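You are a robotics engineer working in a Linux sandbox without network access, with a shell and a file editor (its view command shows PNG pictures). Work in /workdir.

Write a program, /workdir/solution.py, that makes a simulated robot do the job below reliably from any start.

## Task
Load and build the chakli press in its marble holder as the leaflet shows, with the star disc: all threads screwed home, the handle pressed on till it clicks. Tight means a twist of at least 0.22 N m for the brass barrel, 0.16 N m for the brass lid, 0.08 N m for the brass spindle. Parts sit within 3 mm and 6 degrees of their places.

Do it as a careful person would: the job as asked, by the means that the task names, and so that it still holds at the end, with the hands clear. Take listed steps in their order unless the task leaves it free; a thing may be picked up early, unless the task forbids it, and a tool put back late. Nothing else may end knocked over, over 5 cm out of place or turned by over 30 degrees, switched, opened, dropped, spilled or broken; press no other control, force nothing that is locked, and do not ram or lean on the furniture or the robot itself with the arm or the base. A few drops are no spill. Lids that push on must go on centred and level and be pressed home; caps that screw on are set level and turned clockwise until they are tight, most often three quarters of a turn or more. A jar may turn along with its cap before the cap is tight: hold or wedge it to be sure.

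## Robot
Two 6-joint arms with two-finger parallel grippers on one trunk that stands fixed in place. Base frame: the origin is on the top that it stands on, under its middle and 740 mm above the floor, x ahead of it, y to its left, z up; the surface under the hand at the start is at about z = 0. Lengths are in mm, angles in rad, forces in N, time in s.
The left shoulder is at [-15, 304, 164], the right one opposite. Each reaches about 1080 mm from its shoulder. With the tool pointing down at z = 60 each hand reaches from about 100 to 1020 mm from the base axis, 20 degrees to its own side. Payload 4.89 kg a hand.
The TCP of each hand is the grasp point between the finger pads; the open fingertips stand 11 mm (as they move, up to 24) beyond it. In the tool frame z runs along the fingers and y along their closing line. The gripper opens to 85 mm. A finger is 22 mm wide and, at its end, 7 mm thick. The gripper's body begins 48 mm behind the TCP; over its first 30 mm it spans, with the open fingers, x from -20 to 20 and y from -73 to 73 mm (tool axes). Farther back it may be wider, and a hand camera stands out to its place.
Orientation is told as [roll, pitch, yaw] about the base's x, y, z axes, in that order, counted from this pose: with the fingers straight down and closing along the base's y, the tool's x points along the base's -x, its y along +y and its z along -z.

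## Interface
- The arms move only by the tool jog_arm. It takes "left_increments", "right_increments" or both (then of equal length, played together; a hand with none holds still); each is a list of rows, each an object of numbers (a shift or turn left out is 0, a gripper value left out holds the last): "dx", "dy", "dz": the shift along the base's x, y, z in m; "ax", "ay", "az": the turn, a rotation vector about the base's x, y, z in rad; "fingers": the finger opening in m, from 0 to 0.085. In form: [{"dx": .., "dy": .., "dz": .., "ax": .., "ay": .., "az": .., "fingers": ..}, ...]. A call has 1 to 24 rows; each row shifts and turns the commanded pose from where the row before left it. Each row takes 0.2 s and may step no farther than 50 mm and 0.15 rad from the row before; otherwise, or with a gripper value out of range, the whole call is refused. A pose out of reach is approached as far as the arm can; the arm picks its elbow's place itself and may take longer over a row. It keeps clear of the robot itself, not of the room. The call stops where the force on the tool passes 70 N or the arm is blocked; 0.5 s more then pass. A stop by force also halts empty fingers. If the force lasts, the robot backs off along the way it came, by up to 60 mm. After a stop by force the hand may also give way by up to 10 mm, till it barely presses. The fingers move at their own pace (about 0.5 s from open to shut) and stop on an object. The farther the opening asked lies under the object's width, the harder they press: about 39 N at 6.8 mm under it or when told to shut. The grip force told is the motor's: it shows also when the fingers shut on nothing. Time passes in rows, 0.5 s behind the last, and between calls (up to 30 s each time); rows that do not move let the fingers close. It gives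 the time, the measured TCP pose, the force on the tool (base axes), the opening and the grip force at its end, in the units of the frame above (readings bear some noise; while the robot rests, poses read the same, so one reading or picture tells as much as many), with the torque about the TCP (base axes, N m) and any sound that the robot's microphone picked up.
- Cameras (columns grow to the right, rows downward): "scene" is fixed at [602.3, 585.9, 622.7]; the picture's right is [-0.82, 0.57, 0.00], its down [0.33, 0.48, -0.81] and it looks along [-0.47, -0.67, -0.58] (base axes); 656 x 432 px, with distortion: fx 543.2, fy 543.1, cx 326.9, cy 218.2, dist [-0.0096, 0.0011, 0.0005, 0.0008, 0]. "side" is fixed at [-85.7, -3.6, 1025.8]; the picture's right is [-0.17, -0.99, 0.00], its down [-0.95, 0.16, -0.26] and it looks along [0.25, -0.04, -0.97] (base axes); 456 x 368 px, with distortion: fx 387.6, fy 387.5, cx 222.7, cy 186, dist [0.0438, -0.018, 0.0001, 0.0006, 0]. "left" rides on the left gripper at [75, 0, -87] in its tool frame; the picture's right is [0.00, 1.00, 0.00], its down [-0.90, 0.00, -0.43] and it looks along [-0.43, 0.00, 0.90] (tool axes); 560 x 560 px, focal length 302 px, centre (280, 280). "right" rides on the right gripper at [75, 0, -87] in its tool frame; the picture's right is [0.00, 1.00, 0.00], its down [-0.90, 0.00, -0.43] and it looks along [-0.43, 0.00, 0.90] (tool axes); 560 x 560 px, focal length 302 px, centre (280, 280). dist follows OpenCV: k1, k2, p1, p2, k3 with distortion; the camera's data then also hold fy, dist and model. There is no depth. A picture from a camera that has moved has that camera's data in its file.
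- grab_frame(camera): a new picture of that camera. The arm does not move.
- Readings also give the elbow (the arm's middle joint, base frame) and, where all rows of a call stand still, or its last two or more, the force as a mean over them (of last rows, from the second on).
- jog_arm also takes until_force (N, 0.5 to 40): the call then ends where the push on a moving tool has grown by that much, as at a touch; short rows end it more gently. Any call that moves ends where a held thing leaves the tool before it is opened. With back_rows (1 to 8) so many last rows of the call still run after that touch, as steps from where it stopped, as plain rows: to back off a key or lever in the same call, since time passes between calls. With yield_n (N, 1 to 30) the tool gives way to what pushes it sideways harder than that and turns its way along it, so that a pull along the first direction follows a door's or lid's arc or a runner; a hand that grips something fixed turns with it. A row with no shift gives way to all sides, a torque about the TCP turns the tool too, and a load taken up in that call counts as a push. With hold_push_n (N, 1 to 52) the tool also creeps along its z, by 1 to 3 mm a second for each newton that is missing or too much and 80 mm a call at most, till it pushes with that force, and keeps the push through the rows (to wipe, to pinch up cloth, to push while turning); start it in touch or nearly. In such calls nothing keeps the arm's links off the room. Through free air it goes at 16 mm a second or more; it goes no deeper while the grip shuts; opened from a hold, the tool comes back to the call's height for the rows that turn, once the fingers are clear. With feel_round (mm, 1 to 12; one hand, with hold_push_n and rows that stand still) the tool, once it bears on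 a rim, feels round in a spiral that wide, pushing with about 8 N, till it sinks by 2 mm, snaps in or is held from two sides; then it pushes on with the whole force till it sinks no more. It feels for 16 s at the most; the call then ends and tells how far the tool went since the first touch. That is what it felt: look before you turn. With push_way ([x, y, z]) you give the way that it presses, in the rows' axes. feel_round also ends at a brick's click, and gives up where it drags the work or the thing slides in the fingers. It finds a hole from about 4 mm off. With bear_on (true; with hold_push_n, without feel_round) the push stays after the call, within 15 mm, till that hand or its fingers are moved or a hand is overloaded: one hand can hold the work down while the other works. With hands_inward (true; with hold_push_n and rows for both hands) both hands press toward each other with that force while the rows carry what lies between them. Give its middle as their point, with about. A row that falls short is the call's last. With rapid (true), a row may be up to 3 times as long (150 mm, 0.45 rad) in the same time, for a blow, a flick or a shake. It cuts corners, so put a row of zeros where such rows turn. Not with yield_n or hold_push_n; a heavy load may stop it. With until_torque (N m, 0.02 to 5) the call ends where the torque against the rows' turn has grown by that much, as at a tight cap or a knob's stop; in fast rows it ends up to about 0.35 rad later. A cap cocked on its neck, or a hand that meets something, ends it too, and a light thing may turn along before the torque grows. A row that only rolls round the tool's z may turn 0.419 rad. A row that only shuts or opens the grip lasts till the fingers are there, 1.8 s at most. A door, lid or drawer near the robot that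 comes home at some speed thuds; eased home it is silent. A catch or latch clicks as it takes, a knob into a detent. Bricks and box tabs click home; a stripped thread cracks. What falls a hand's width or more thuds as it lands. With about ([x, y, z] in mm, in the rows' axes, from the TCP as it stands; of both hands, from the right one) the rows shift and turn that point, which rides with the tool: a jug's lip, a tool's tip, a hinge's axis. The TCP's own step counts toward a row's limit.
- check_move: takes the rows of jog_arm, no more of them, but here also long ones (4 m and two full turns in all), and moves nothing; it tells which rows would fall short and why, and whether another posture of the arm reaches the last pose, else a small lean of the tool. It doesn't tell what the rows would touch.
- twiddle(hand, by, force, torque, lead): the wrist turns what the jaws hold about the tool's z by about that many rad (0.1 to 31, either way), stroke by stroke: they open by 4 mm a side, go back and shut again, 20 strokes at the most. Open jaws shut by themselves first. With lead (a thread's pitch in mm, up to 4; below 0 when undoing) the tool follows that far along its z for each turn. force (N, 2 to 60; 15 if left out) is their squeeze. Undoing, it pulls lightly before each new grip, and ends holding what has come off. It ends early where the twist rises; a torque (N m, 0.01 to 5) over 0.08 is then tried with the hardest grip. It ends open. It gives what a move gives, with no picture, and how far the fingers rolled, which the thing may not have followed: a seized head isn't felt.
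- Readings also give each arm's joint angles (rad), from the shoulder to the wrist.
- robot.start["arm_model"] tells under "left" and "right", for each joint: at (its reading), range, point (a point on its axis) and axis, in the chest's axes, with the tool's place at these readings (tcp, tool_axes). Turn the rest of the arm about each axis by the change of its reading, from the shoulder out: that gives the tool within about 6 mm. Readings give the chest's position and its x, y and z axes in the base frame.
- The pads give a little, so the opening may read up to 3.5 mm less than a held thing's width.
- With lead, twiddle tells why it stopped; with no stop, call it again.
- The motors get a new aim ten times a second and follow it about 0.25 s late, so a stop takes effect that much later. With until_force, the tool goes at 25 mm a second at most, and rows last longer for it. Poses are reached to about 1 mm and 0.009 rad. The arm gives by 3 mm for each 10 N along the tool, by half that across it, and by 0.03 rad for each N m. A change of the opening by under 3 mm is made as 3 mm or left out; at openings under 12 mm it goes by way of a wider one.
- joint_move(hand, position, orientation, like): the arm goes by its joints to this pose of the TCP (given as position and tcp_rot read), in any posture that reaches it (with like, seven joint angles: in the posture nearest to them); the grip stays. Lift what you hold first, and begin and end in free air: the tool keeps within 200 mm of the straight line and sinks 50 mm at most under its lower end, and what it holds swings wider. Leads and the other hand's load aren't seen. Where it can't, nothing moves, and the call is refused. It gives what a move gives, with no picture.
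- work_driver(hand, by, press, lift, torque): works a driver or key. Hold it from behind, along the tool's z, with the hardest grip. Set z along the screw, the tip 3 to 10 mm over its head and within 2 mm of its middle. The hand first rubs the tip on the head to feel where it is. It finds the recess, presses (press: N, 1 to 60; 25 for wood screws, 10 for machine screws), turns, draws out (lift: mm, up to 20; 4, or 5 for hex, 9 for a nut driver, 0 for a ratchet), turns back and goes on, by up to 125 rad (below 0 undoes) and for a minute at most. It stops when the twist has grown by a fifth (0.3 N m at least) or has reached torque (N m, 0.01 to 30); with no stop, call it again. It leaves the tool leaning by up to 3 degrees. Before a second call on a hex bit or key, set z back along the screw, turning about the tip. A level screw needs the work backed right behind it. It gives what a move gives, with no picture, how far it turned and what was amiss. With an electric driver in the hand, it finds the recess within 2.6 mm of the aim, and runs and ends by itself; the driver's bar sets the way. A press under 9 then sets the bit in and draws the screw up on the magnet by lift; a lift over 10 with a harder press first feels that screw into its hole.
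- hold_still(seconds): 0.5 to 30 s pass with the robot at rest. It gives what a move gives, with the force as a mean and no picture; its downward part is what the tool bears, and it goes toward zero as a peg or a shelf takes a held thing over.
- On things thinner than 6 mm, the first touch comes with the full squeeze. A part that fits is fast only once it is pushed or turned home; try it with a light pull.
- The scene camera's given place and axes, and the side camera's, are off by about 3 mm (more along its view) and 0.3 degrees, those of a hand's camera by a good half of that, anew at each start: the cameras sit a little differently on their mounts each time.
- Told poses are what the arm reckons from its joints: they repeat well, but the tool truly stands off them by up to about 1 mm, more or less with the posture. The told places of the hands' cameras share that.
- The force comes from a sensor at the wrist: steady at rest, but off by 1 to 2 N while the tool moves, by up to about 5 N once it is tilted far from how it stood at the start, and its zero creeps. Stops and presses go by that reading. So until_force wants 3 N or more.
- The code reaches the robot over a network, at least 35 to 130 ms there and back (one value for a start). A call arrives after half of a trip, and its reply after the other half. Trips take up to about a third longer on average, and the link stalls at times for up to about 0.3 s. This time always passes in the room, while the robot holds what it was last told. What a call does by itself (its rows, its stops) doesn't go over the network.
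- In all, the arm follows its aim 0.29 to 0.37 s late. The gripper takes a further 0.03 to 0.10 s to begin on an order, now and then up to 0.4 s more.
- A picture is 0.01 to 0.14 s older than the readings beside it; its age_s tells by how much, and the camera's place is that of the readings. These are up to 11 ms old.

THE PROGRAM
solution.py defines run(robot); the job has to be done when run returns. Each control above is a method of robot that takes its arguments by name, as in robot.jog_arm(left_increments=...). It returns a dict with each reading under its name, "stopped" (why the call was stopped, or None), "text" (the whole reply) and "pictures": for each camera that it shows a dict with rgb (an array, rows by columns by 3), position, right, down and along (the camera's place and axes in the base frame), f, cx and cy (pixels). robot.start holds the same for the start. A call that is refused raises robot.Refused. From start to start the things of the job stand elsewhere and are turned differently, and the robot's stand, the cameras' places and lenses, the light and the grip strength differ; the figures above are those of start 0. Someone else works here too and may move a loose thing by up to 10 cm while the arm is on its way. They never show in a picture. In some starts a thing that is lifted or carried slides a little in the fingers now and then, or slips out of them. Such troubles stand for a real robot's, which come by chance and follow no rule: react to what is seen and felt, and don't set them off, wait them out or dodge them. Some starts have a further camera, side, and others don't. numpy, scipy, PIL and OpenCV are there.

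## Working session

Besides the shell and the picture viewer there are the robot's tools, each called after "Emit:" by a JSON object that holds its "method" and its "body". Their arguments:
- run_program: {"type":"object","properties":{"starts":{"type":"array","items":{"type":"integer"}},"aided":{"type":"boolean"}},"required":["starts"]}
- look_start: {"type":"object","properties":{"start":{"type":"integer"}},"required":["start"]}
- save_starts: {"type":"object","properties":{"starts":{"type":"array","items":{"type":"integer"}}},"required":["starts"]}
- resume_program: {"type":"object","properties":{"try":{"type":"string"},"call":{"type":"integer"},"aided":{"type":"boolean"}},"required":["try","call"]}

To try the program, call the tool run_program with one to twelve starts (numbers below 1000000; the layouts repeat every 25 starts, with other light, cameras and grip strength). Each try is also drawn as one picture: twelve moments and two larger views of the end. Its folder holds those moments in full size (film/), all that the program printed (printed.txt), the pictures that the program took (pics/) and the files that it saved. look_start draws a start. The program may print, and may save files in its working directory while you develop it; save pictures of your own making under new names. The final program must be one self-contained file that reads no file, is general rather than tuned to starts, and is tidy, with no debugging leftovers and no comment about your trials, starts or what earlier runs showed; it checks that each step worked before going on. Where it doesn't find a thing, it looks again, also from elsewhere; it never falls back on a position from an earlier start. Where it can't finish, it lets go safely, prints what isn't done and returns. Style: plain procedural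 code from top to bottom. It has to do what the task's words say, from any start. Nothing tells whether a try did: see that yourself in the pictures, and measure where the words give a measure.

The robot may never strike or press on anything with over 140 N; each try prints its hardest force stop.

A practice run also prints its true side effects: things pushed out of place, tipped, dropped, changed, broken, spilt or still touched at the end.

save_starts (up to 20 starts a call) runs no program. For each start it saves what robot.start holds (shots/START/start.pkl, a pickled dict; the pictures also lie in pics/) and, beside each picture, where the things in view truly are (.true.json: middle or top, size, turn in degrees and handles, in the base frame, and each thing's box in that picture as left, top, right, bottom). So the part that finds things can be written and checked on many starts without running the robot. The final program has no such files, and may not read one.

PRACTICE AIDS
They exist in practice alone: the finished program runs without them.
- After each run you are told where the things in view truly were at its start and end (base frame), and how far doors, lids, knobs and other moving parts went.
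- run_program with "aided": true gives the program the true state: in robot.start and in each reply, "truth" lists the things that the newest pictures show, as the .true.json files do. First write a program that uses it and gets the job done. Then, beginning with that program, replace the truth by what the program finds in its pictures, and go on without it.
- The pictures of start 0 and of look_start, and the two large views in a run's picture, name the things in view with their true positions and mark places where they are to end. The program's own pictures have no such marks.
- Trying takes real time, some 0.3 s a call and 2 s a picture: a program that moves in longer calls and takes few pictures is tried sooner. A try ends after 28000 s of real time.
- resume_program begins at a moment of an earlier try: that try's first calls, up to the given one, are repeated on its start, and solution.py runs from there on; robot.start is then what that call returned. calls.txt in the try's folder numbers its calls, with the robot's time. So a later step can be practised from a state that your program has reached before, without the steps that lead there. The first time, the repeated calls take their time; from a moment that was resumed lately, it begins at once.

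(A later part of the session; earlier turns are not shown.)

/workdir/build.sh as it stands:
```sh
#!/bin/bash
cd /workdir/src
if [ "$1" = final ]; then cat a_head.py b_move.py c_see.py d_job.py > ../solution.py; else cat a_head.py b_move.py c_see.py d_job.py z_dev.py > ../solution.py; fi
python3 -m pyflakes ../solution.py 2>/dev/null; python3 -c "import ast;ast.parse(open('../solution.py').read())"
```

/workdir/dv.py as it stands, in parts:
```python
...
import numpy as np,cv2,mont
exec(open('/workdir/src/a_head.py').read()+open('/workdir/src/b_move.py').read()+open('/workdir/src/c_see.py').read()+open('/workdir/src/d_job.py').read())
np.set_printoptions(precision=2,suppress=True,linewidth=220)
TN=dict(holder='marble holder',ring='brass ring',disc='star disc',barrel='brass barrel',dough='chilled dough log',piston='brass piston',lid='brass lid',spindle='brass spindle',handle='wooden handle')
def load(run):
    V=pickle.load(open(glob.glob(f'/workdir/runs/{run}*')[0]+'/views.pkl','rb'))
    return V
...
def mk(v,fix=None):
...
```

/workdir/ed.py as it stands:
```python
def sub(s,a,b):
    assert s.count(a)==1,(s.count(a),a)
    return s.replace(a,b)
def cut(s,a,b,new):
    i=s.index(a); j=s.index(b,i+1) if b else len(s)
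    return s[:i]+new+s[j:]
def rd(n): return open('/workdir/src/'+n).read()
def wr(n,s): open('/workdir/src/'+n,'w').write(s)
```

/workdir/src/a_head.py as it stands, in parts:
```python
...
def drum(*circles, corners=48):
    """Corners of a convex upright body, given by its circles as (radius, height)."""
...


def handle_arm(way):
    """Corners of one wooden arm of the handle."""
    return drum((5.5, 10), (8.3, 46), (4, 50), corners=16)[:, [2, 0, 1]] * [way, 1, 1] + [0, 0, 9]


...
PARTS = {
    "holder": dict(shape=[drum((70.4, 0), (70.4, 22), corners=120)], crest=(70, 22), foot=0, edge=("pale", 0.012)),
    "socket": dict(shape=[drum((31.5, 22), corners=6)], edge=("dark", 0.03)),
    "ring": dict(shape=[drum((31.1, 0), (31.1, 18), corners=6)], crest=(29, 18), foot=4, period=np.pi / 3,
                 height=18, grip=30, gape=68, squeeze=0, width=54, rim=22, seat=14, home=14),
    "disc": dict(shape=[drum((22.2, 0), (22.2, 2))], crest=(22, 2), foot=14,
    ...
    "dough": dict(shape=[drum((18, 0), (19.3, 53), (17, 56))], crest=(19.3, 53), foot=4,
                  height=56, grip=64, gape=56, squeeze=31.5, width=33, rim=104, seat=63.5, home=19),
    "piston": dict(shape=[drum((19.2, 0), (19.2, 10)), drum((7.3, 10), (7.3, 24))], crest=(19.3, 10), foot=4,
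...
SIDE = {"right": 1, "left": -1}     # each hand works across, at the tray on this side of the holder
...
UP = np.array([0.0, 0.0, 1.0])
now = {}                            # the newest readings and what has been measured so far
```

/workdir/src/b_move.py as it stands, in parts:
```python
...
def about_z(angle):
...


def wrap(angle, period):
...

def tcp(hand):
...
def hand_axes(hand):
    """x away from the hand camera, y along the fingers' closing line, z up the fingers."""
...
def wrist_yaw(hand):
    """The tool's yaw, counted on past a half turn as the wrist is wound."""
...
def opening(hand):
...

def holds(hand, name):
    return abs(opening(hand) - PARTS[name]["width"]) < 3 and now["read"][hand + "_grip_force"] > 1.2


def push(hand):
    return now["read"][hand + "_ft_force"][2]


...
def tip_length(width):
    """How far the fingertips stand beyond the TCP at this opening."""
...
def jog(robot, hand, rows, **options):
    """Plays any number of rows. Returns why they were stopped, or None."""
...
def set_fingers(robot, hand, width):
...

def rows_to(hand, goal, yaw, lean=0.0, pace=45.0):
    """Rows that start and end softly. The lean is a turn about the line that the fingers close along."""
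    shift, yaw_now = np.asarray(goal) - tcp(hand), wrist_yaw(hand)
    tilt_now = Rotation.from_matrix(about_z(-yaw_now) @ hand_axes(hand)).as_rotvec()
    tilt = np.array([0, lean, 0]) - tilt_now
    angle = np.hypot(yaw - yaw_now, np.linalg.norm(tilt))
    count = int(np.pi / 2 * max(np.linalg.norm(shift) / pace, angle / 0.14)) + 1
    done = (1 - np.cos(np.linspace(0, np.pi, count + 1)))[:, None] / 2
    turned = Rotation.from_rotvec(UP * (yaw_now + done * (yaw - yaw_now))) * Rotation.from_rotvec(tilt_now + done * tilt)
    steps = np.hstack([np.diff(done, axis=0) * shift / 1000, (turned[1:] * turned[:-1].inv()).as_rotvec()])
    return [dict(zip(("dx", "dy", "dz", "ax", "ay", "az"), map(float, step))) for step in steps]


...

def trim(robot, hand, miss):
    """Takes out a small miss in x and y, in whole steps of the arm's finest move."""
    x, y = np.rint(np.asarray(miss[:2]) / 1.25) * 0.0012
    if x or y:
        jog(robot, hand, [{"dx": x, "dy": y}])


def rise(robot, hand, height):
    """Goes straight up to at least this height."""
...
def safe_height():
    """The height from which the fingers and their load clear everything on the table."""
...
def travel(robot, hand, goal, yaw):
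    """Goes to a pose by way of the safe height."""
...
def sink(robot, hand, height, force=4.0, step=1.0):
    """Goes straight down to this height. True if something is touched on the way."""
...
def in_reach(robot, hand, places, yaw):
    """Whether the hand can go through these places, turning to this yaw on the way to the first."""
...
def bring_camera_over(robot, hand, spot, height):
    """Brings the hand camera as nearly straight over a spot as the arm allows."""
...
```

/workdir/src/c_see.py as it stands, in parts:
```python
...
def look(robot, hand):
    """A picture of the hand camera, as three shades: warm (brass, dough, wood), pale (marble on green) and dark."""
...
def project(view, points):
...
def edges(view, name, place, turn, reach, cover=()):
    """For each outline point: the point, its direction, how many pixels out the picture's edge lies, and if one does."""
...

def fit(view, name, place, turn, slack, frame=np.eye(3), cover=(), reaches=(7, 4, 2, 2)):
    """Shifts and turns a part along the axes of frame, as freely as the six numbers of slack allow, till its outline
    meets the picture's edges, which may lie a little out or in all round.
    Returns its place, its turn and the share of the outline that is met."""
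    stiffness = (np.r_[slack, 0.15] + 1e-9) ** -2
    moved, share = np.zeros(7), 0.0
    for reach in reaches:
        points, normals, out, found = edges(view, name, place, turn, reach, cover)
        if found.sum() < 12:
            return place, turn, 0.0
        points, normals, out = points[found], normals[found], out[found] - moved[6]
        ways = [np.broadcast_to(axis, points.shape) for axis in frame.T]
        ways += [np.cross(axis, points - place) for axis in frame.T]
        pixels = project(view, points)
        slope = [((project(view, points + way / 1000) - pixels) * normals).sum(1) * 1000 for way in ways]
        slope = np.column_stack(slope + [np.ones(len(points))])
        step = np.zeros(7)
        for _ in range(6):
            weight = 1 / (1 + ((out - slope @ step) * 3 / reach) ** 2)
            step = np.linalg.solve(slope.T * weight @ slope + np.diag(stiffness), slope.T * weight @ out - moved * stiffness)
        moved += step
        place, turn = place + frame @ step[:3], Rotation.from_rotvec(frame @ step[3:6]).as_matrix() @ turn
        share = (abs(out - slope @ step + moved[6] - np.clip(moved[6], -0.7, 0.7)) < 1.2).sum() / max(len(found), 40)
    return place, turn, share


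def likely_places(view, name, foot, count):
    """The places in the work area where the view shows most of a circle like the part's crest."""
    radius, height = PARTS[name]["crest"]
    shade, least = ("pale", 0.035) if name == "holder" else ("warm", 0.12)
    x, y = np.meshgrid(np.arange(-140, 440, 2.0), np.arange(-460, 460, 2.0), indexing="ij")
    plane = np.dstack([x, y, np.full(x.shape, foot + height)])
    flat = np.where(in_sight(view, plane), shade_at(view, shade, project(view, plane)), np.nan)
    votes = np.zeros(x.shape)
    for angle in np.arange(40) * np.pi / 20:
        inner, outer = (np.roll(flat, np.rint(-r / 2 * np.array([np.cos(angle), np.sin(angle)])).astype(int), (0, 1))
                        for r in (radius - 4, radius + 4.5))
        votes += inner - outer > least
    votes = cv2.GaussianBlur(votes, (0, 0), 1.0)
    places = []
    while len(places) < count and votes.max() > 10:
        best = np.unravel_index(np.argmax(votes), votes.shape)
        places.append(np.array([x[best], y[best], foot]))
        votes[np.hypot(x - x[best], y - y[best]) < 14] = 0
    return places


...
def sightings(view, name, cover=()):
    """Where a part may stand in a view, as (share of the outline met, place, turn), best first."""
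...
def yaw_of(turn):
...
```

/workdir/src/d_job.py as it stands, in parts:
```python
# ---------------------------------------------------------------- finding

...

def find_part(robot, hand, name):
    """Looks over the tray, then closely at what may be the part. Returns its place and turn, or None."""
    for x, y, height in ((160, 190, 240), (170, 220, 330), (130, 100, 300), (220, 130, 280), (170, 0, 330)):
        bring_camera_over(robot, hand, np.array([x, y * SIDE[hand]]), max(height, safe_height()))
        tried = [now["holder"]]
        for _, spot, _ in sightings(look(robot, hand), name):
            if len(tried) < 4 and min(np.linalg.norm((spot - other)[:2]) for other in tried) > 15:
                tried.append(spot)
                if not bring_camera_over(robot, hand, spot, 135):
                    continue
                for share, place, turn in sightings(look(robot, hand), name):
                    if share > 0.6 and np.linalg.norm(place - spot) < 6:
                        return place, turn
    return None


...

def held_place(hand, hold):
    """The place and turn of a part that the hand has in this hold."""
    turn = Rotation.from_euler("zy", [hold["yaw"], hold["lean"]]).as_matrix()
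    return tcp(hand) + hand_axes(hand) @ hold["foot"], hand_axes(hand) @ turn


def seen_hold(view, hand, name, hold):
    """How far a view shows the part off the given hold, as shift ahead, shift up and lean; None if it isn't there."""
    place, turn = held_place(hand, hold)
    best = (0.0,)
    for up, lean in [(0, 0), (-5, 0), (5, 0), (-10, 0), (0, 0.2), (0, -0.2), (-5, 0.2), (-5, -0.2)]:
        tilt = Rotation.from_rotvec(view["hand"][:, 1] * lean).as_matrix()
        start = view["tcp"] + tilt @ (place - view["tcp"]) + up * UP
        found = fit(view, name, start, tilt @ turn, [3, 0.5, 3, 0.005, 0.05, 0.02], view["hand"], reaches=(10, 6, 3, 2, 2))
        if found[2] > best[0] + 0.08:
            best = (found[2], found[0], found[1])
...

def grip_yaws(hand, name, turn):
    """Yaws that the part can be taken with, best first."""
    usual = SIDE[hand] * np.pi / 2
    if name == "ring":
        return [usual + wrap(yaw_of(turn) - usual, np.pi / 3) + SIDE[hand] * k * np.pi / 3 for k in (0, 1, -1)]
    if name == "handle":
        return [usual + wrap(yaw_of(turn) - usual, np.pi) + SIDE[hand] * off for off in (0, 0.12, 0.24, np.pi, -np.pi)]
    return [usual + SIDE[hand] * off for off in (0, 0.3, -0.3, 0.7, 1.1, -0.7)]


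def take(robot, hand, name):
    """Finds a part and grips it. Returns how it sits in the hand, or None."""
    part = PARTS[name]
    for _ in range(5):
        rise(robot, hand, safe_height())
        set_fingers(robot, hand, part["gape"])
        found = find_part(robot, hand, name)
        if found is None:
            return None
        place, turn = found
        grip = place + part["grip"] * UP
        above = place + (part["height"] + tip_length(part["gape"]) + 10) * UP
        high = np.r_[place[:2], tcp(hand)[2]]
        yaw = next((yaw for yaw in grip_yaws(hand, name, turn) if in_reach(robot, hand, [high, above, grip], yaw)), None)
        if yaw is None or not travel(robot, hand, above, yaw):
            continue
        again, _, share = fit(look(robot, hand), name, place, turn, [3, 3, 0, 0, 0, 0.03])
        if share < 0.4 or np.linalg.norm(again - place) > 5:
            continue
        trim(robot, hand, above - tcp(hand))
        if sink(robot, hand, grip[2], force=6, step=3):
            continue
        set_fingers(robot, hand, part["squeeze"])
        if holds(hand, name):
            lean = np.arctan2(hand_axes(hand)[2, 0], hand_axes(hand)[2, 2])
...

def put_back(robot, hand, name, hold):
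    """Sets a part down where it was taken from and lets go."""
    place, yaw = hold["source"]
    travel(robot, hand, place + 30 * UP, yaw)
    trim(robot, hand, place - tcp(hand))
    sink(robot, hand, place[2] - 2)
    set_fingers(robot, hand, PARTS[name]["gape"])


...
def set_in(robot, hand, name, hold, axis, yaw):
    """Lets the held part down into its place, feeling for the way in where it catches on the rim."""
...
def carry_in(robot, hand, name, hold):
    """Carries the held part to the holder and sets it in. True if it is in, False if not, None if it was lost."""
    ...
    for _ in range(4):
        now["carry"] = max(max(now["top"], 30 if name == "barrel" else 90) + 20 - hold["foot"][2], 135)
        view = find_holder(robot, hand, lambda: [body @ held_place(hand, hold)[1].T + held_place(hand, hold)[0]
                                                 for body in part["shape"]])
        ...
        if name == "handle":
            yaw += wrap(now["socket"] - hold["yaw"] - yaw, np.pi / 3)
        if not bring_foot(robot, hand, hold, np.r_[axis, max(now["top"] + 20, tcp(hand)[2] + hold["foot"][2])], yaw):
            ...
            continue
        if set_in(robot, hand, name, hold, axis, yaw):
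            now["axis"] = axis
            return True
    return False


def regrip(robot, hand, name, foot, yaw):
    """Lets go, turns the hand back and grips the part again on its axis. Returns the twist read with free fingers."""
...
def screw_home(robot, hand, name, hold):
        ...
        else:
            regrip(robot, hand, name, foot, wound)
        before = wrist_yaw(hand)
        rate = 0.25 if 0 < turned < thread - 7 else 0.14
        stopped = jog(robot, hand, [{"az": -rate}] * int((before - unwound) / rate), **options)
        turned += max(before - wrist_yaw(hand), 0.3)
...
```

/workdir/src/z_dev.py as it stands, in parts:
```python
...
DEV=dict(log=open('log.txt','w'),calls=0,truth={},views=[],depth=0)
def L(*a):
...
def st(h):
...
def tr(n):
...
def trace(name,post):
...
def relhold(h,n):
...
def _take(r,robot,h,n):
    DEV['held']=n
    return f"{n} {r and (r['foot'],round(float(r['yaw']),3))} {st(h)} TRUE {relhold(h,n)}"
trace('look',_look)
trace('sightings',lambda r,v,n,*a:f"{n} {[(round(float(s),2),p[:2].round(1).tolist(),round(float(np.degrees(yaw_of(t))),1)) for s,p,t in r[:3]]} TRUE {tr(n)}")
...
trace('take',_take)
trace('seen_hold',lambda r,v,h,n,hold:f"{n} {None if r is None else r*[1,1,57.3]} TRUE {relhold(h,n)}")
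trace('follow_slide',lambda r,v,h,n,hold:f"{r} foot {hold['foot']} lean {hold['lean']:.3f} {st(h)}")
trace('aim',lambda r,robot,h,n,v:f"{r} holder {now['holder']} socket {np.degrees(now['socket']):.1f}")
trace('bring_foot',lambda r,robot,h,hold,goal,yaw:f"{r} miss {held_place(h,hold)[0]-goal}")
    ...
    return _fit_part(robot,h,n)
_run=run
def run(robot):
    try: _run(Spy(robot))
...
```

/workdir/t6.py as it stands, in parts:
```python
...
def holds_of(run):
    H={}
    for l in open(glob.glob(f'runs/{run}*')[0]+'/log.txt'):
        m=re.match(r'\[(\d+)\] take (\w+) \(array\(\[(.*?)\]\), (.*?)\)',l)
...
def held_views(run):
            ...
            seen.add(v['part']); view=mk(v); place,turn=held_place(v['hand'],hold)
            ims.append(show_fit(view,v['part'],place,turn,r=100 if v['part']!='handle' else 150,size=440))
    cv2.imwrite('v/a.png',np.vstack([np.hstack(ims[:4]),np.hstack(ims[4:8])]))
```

View /workdir/v/a.png

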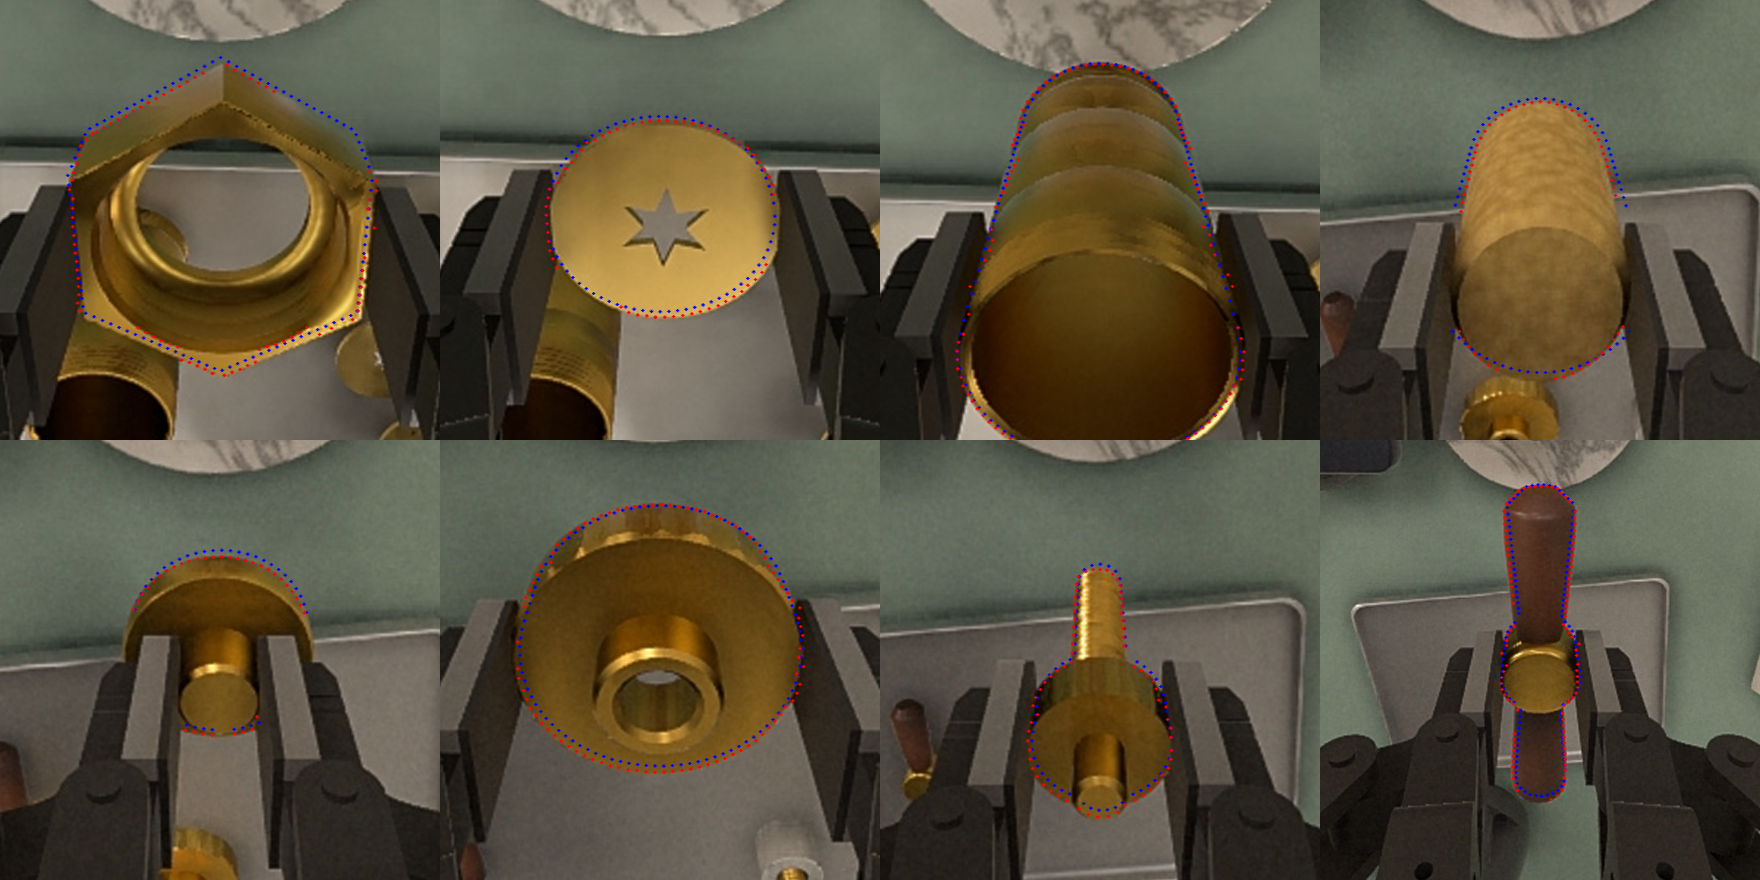

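```bash
cd /workdir && cp -r src src_bak1 && cat > e2.py <<'E'
from ed import *
s=rd('a_head.py')
s=sub(s,"squeeze=31.5, width=33,","squeeze=35.5, width=35.5,")
s=sub(s,"drum((5.5, 10), (8.3, 46), (4, 50), corners=16)","drum((6.4, 10), (9.0, 46), (5, 50), corners=16)")
wr('a_head.py',s)
s=rd('c_see.py')
s=cut(s,"def fit(view","def likely_places",'''def fit(views, name, place, turn, slack, frame=np.eye(3), cover=(), reaches=(7, 4, 2, 2)):
    """Shifts and turns a part along the axes of frame, as freely as the six numbers of slack allow, till its outline
    meets the edges in the views, which may lie a little out or in all round.
    Returns its place, its turn and the share of the outline that is met."""
    stiffness = (np.r_[slack, 0.15] + 1e-9) ** -2
    moved, share = np.zeros(7), 0.0
    for reach in reaches:
        slopes, outs, total = [], [], 0
        for view in views:
            points, normals, out, found = edges(view, name, place, turn, reach, cover)
            if found.sum() < 12:
                return place, turn, 0.0
            points, normals = points[found], normals[found]
            ways = [np.broadcast_to(axis, points.shape) for axis in frame.T]
            ways += [np.cross(axis, points - place) for axis in frame.T]
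            pixels = project(view, points)
            slope = [((project(view, points + way / 1000) - pixels) * normals).sum(1) * 1000 for way in ways]
            slopes.append(np.column_stack(slope + [np.ones(len(points))]))
            outs.append(out[found] - moved[6])
            total += max(len(found), 40)
        slope, out, step = np.vstack(slopes), np.concatenate(outs), np.zeros(7)
        for _ in range(6):
            weight = 1 / (1 + ((out - slope @ step) * 3 / reach) ** 2)
            step = np.linalg.solve(slope.T * weight @ slope + np.diag(stiffness), slope.T * weight @ out - moved * stiffness)
        moved += step
        place, turn = place + frame @ step[:3], Rotation.from_rotvec(frame @ step[3:6]).as_matrix() @ turn
        share = (abs(out - slope @ step + moved[6] - np.clip(moved[6], -0.7, 0.7)) < 1.2).sum() / total
    return place, turn, share


''')
s=s.replace("fit(view, ","fit([view], ")
wr('c_see.py',s)
s=rd('d_job.py')
s=s.replace("fit(view, ","fit([view], ").replace("fit(look(robot, hand), ","fit([look(robot, hand)], ")
wr('d_job.py',s)
E
python3 e2.py && cat > t7.py <<'E'
from t6 import *
def sag(view,hand,name,hold):
    place,turn=held_place(hand,hold)
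    fits=[fit([view],name,place+up*view['hand'][:,2],turn,[0,0.7,3,0,0,0.02],view['hand'],reaches=(4,3,2)) for up in (0,-3,3,-6,6,-9,-12)]
    k=int(np.argmax([f[2] for f in fits]))
    return (fits[k][0]-place)@view['hand'][:,2],fits[k][2]
if __name__=='__main__':
  R={}
  for run in sorted(glob.glob('runs/02[24]_start*')):
    b=None
    for v,hold,first in held_views(run[5:]+('' ) ) if False else held_views(run[5:]):
        view=mk(v); n=v['part']
        if abs(view['hand'][2,2])<0.999: continue
        d,sh=sag(view,v['hand'],n,hold)
        tz=v['truth'][TN[n]]['foot_top_z'][0]-held_place(v['hand'],hold)[0][2]
        if first: b=(d,sh,tz); R.setdefault(n,[]).append([d,sh])
        else: R[n][-1]+=[d-b[0]-(tz-b[2]),sh]
  for n in R:
    f=np.array([r[:2] for r in R[n]]); e=np.array([x for r in R[n] for x in r[2::2]]); sh=np.array([x for r in R[n] for x in r[3::2]])
    print(n,'bias',f[:,0].round(1),'share',f[:,1].min().round(2),np.median(f[:,1]).round(2),'\n   err',e.round(1),'share',sh.min().round(2),np.median(sh).round(2))
E
sed -i "s#glob.glob(f'/workdir/runs/{run}\*')\[0\]#sorted(glob.glob(f'/workdir/runs/{run}*'))[0]#" dv.py; sed -i "s#glob.glob(f'runs/{run}\*')\[0\]#sorted(glob.glob(f'runs/{run}*'))[0]#" t6.py; time python3 t7.py
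```

```text
ring bias [ 1.8  0.9 -0.6  1.3  1.4  1.2  1.9  1.3 -0.5  2.1 -0.7 -0.1] share 0.43 0.52 
   err [1.4 1.  1.7 1.2 1.7 2.3 0.6 0.7 0.5 0.4 0.8 0.9 1.1 1.  1.3 0.3 0.5 0.5 2.3 2.5 1.2 0.9 1.3 1.3 1.5 1.  2.6 3.7 5.3] share 0.53 0.65
disc bias [2.1 1.3 0.5 1.6 1.  0.5 1.3 1.6 1.8 0.6] share 0.78 0.85 
   err [0.6 1.7 2.7 2.2 1.4 2.1 1.4 0.3 1.5 1.4 1.9 2.  0.7 1.5 1.2 1.4 1.6 0.6 2.3 2. ] share 0.62 0.77
barrel bias [ 0.5  0.1 -0.9  0.2  0.2  0.5  0.3  0.   0.3 -1. ] share 0.66 0.71 
   err [ 0.6  0.3  0.1  0.7  0.1  1.3 -0.3  0.2  0.2  0.4  0.  -0.1 -0.2  0.2 -0.4  0.2  0.8  0.5  0.7  0.2] share 0.5 0.68
dough bias [1.4 1.8 1.2 0.7 0.6 1.  2.1 0.4] share 0.51 0.54 
   err [-2.4 -2.5 -0.1  7.4  0.1  0.6 -0.6  1.3 -0.   0.3 -0.4  8.7 -0.3 -1.3] share 0.16 0.37
piston bias [1.3 0.8 1.5 1.6 0.8 1.5 2.  0.8 2.2 1.1] share 0.95 0.98 
   err [  0.7  10.7   1.4  -0.5  -1.2   4.1   0.2   2.8  -0.    3.4   0.8  -1.    1.1   3.2   0.2  10.5  -1.2 -25.8   0.1   3.6] share 0.29 0.83
lid bias [2.3 2.3 1.1 1.4 1.9 0.9 1.6 1.1 1.3 1.5 0.8] share 0.74 0.87 
   err [-0.1 -0.  -0.2  0.  -0.3  0.4  0.4  0.2 -0.7  0.8 -0.8  0.3 -0.6  0.2  0.4  0.3  0.4  0.5  0.5  0.5] share 0.56 0.73
spindle bias [0.9 0.8 1.2 0.3 0.  0.6 1.4 0.6 1.8 0.4] share 0.65 0.69 
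   err [-0.2 -0.2 -0.4  0.  -0.5 -0.2 -0.1  0.4 -0.3  0.  -0.5  0.8 -0.  -0.2  0.6  0.1 -0.7  0.6 -0. ] share 0.72 0.87
handle bias [1.4 1.4 0.9 0.9 0.7 1.5 0.8 0.5 0.3] share 0.52 0.57 
   err [ 0.4  0.3 -0.3  0.7  2.5  0.1  0.7 -0.2 -0.4  0.4 -0.1 -0.2 -0.1  0.2 -0.  -0.1  0.7 -0.1] share 0.37 0.61
real	0m19.453s
user	0m17.432s
sys	0m1.178s
```

```bash
cd /workdir && cat > e3.py <<'E'
from ed import *
s=rd('b_move.py')
s=cut(s,"def holds(","def push(",'''def holds(hand, name):
    return abs(opening(hand) - PARTS[name]["width"]) < 3 and now["read"][hand + "_grip_force"] > 0.35


''')
s=cut(s,"def rows_to(","def trim(",'''def rows_to(hand, goal, yaw, tilt=(0, 0), pace=45.0):
    """Rows that start and end softly. The tilt is the hand's roll and pitch."""
    start = np.r_[now["read"][hand + "_tcp_rot"][:2], wrist_yaw(hand)]
    shift, swing = np.asarray(goal) - tcp(hand), np.r_[tilt, yaw] - start
    count = int(np.pi / 2 * max(np.linalg.norm(shift) / pace, np.linalg.norm(swing) / 0.14)) + 1
    done = (1 - np.cos(np.linspace(0, np.pi, count + 1)))[:, None] / 2
    turned = Rotation.from_euler("xyz", start + done * swing)
    steps = np.hstack([np.diff(done, axis=0) * shift / 1000, (turned[1:] * turned[:-1].inv()).as_rotvec()])
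    return [dict(zip(("dx", "dy", "dz", "ax", "ay", "az"), map(float, step))) for step in steps]


def move(robot, hand, goal, yaw, tilt=(0, 0), pace=45.0):
    """Goes to a pose in free air. True once the hand is there."""
    for _ in range(3):
        if jog(robot, hand, rows_to(hand, goal, yaw, tilt, pace)):
            return False
        if np.linalg.norm(tcp(hand) - goal) < 2.5:
            return abs(wrist_yaw(hand) - yaw) < 0.04
    return False


''')
wr('b_move.py',s)
s=rd('d_job.py')
s=cut(s,"def find_part(","# ------------------------------------------------","""def close_views(robot, hand, spot):
    \"\"\"Two views of a spot from close by, or None.\"\"\"
    if not bring_camera_over(robot, hand, spot, safe_height() if near_press(spot) else 135):
        return None
    first = look(robot, hand)
    move(robot, hand, tcp(hand) - [0, 60 * SIDE[hand], 0], wrist_yaw(hand))
    return [first, look(robot, hand)]


def near_press(spot):
    return np.linalg.norm((spot - now["holder"])[:2]) < 170


def find_part(robot, hand, name):
    \"\"\"Looks over the tray, then closely at what may be the part. Returns its place and turn, or None.\"\"\"
    part = PARTS[name]
    for x, y, height in ((160, 190, 240), (170, 20, 300), (170, 220, 330), (130, 100, 300), (220, 130, 280)):
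        bring_camera_over(robot, hand, np.array([x, y * SIDE[hand]]), max(height, safe_height()))
        tried = []
        for _, spot, _ in sightings(look(robot, hand), name):
            if len(tried) < 3 and all(np.linalg.norm((spot - other)[:2]) > 15 for other in tried):
                tried.append(spot)
                views = close_views(robot, hand, spot)
                for _, place, turn in sightings(views[0], name)[:3] if views else []:
                    slack = [5, 5, 15, 0, 0, 0.1 if "period" in part else 0]
                    place, turn, share = fit(views, name, place, turn, slack, reaches=(10, 7, 4, 2, 2))
                    if share > 0.6:
                        place[2] = part["foot"] if abs(place[2] - part["foot"]) < 2 else place[2]
                        return fit(views[:1], name, place, turn, [3, 3, 0] + slack[3:], reaches=(3, 2))[:2]
    return None


""")
s=cut(s,"def held_place(","def grip_yaws(",'''def held_place(hand, hold):
    """The place and turn of a part that the hand has in this hold."""
    return tcp(hand) + hand_axes(hand) @ hold["foot"], hand_axes(hand) @ hold["turn"]


def seen_sag(view, hand, name, hold, tries):
    """How far below the given hold a view shows the part; None if it doesn't show it there."""
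    place, turn = held_place(hand, hold)
    fits = [fit([view], name, place - sag * UP, turn, [0, 0.7, 3, 0, 0, 0.02], about_z(wrist_yaw(hand)), reaches=(4, 3, 2))
            for sag in tries]
    seen, _, share = max(fits, key=lambda found: found[2])
    return place[2] - seen[2] if share > 0.25 else None


''')
s=cut(s,"def take(","def put_back(",'''def shut_on(robot, hand, name):
    """Grips a part; the dough with no more squeeze than it needs."""
    part = PARTS[name]
    set_fingers(robot, hand, part["squeeze"])
    for less in (0.5, 1.0) if name == "dough" else ():
        if now["read"][hand + "_grip_force"] < 0.8:
            set_fingers(robot, hand, part["squeeze"] + 7)
            set_fingers(robot, hand, part["squeeze"] - less)
    return holds(hand, name)


def take(robot, hand, name):
    """Finds a part and grips it. Returns how it sits in the hand, or None."""
    part = PARTS[name]
    for _ in range(5):
        rise(robot, hand, safe_height())
        set_fingers(robot, hand, part["gape"])
        found = find_part(robot, hand, name)
        if found is None:
            return None
        place, turn = found
        grip = place + part["grip"] * UP
        above = place + (part["height"] + tip_length(part["gape"]) + 10) * UP
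        high = np.r_[place[:2], tcp(hand)[2]]
        yaw = next((yaw for yaw in grip_yaws(hand, name, turn) if in_reach(robot, hand, [high, above, grip], yaw)), None)
        if yaw is None or not travel(robot, hand, above, yaw):
            continue
        again, _, share = fit([look(robot, hand)], name, place, turn, [3, 3, 0, 0, 0, 0.03])
        if share < 0.4 or np.linalg.norm(again - place) > 5:
            continue
        trim(robot, hand, above - tcp(hand))
        if sink(robot, hand, grip[2], force=6, step=3):
            continue
        if shut_on(robot, hand, name):
            hold = dict(foot=(place - tcp(hand)) @ hand_axes(hand) * [1, 0, 1], source=(tcp(hand), yaw),
                        turn=about_z(0.0 if name == "ring" else yaw_of(turn) - wrist_yaw(hand)))
            hold["bias"] = seen_sag(look(robot, hand), hand, name, hold, [0])
            if hold["bias"] is not None:
                return hold
        set_fingers(robot, hand, part["gape"])
    return None


def follow_slide(view, hand, name, hold):
    """Brings the hold up to date if the part has slid in the fingers. False if it is gone."""
    sag = seen_sag(view, hand, name, hold, range(-6, 13, 3)) if holds(hand, name) else None
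    if sag is not None and not -3 < sag - hold["bias"] < 1.5:
        hold["foot"] = hold["foot"] - (sag - hold["bias"]) * UP
    return sag is not None


def bring_foot(robot, hand, hold, goal, yaw):
    """Brings the held part upright to a place in free air."""
    x, y, z = hold["turn"][:, 2]
    tilt = [np.arctan2(y, z), -np.arcsin(x)]
    if not move(robot, hand, goal - Rotation.from_euler("xyz", tilt + [yaw]).apply(hold["foot"]), yaw, tilt, pace=30):
        return False
    trim(robot, hand, goal - held_place(hand, hold)[0])
    return True


''')
s=sub(s,'''yaw += wrap(now["socket"] - hold["yaw"] - yaw, np.pi / 3)''','''yaw += wrap(now["socket"] - yaw_of(hold["turn"]) - yaw, np.pi / 3)''')
s=sub(s,'''        if set_in(robot, hand, name, hold, axis, yaw):
            now["axis"] = axis
            return True
    return False
''','''        if set_in(robot, hand, name, hold, axis, yaw) and holds(hand, name):
            now["axis"] = axis
            return True
    return False
''')
s=sub(s,'''        now["carry"] = max(max(now["top"], 30 if name == "barrel" else 90) + 20 - hold["foot"][2], 135)
''','''        now["carry"] = max(max(now["top"], 30 if name == "barrel" else 90) + 20 - hold["foot"][2], 135)
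''')
s=sub(s,'''            regrip(robot, hand, name, foot, wound)
        before''','''            regrip(robot, hand, name, foot, wound)
        if not holds(hand, name):
            break
        before''')
wr('d_job.py',s)
s=rd('z_dev.py')
s=sub(s,"round(float(r['yaw']),3)","round(float(yaw_of(r['turn'])),3)")
s=cut(s,"trace('seen_hold'","trace('aim'",'''trace('seen_sag',lambda r,v,h,n,hold,t:f"{n} {r} TRUE {relhold(h,n)}")
def _slide(r,v,h,n,hold):
    t=relhold(h,n); f=hold.setdefault('t0',None)
    note='NOTE slide' if t and (abs(t[0][2]-hold['foot0'][2])>2.2 or t[1]>2 or abs(hold['foot'][2]-hold['foot0'][2])>0.1) else ''
    return f"{r} {note} {n} foot0 {hold['foot0']} foot {hold['foot']} TRUE {t} {st(h)}"
trace('follow_slide',_slide)
trace('find_part',lambda r,robot,h,n:f"{n} {r and (r[0],round(float(np.degrees(yaw_of(r[1]))),1),r[1][:,2])} TRUE {tr(n)}")
''')
s=sub(s,"    DEV['held']=n\n","    DEV['held']=n\n    if r: r['foot0']=r['foot'].copy()\n")
s=sub(s,'''_run=run
''','''_print=print
def print(*a,**k):
    if 'file' in k: return _print(*a,**k)
    L('PRINT',*a)
    if not ('top felt' in a[0] or 'tightened' in a[0]): _print(*a)
_run=run
''')
wr('z_dev.py',s)
E
python3 e3.py && ./build.sh && cat > lg.sh <<'E'
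#!/bin/bash
# brief of a run's logs
for d in /workdir/runs/$1_start*; do echo "--- $(basename $d): $(grep -E 'tightened' $d/log.txt | awk '{printf $6" "}') $(tail -1 $d/printed.txt | cut -c1-70) $(tail -1 $d/log.txt) feel:$(grep -c 'jog 2 {}' $d/log.txt)"; grep -E "MOVED|FAILED|thud|crack|left the tool|follow_slide False|set_in False|take \w+ None|aim \(None|calibrate False|Traceback|Error|PRESS|NOTE" $d/log.txt | sed -E 's/ r\[[^]]*\] F\[[^]]*\] T\[[^]]*\]//; s/the commanded.*//; s/array//g; s/ +/ /g' | cut -c1-170 | head -${2:-8}; done
E
```

```text
(no output)
```

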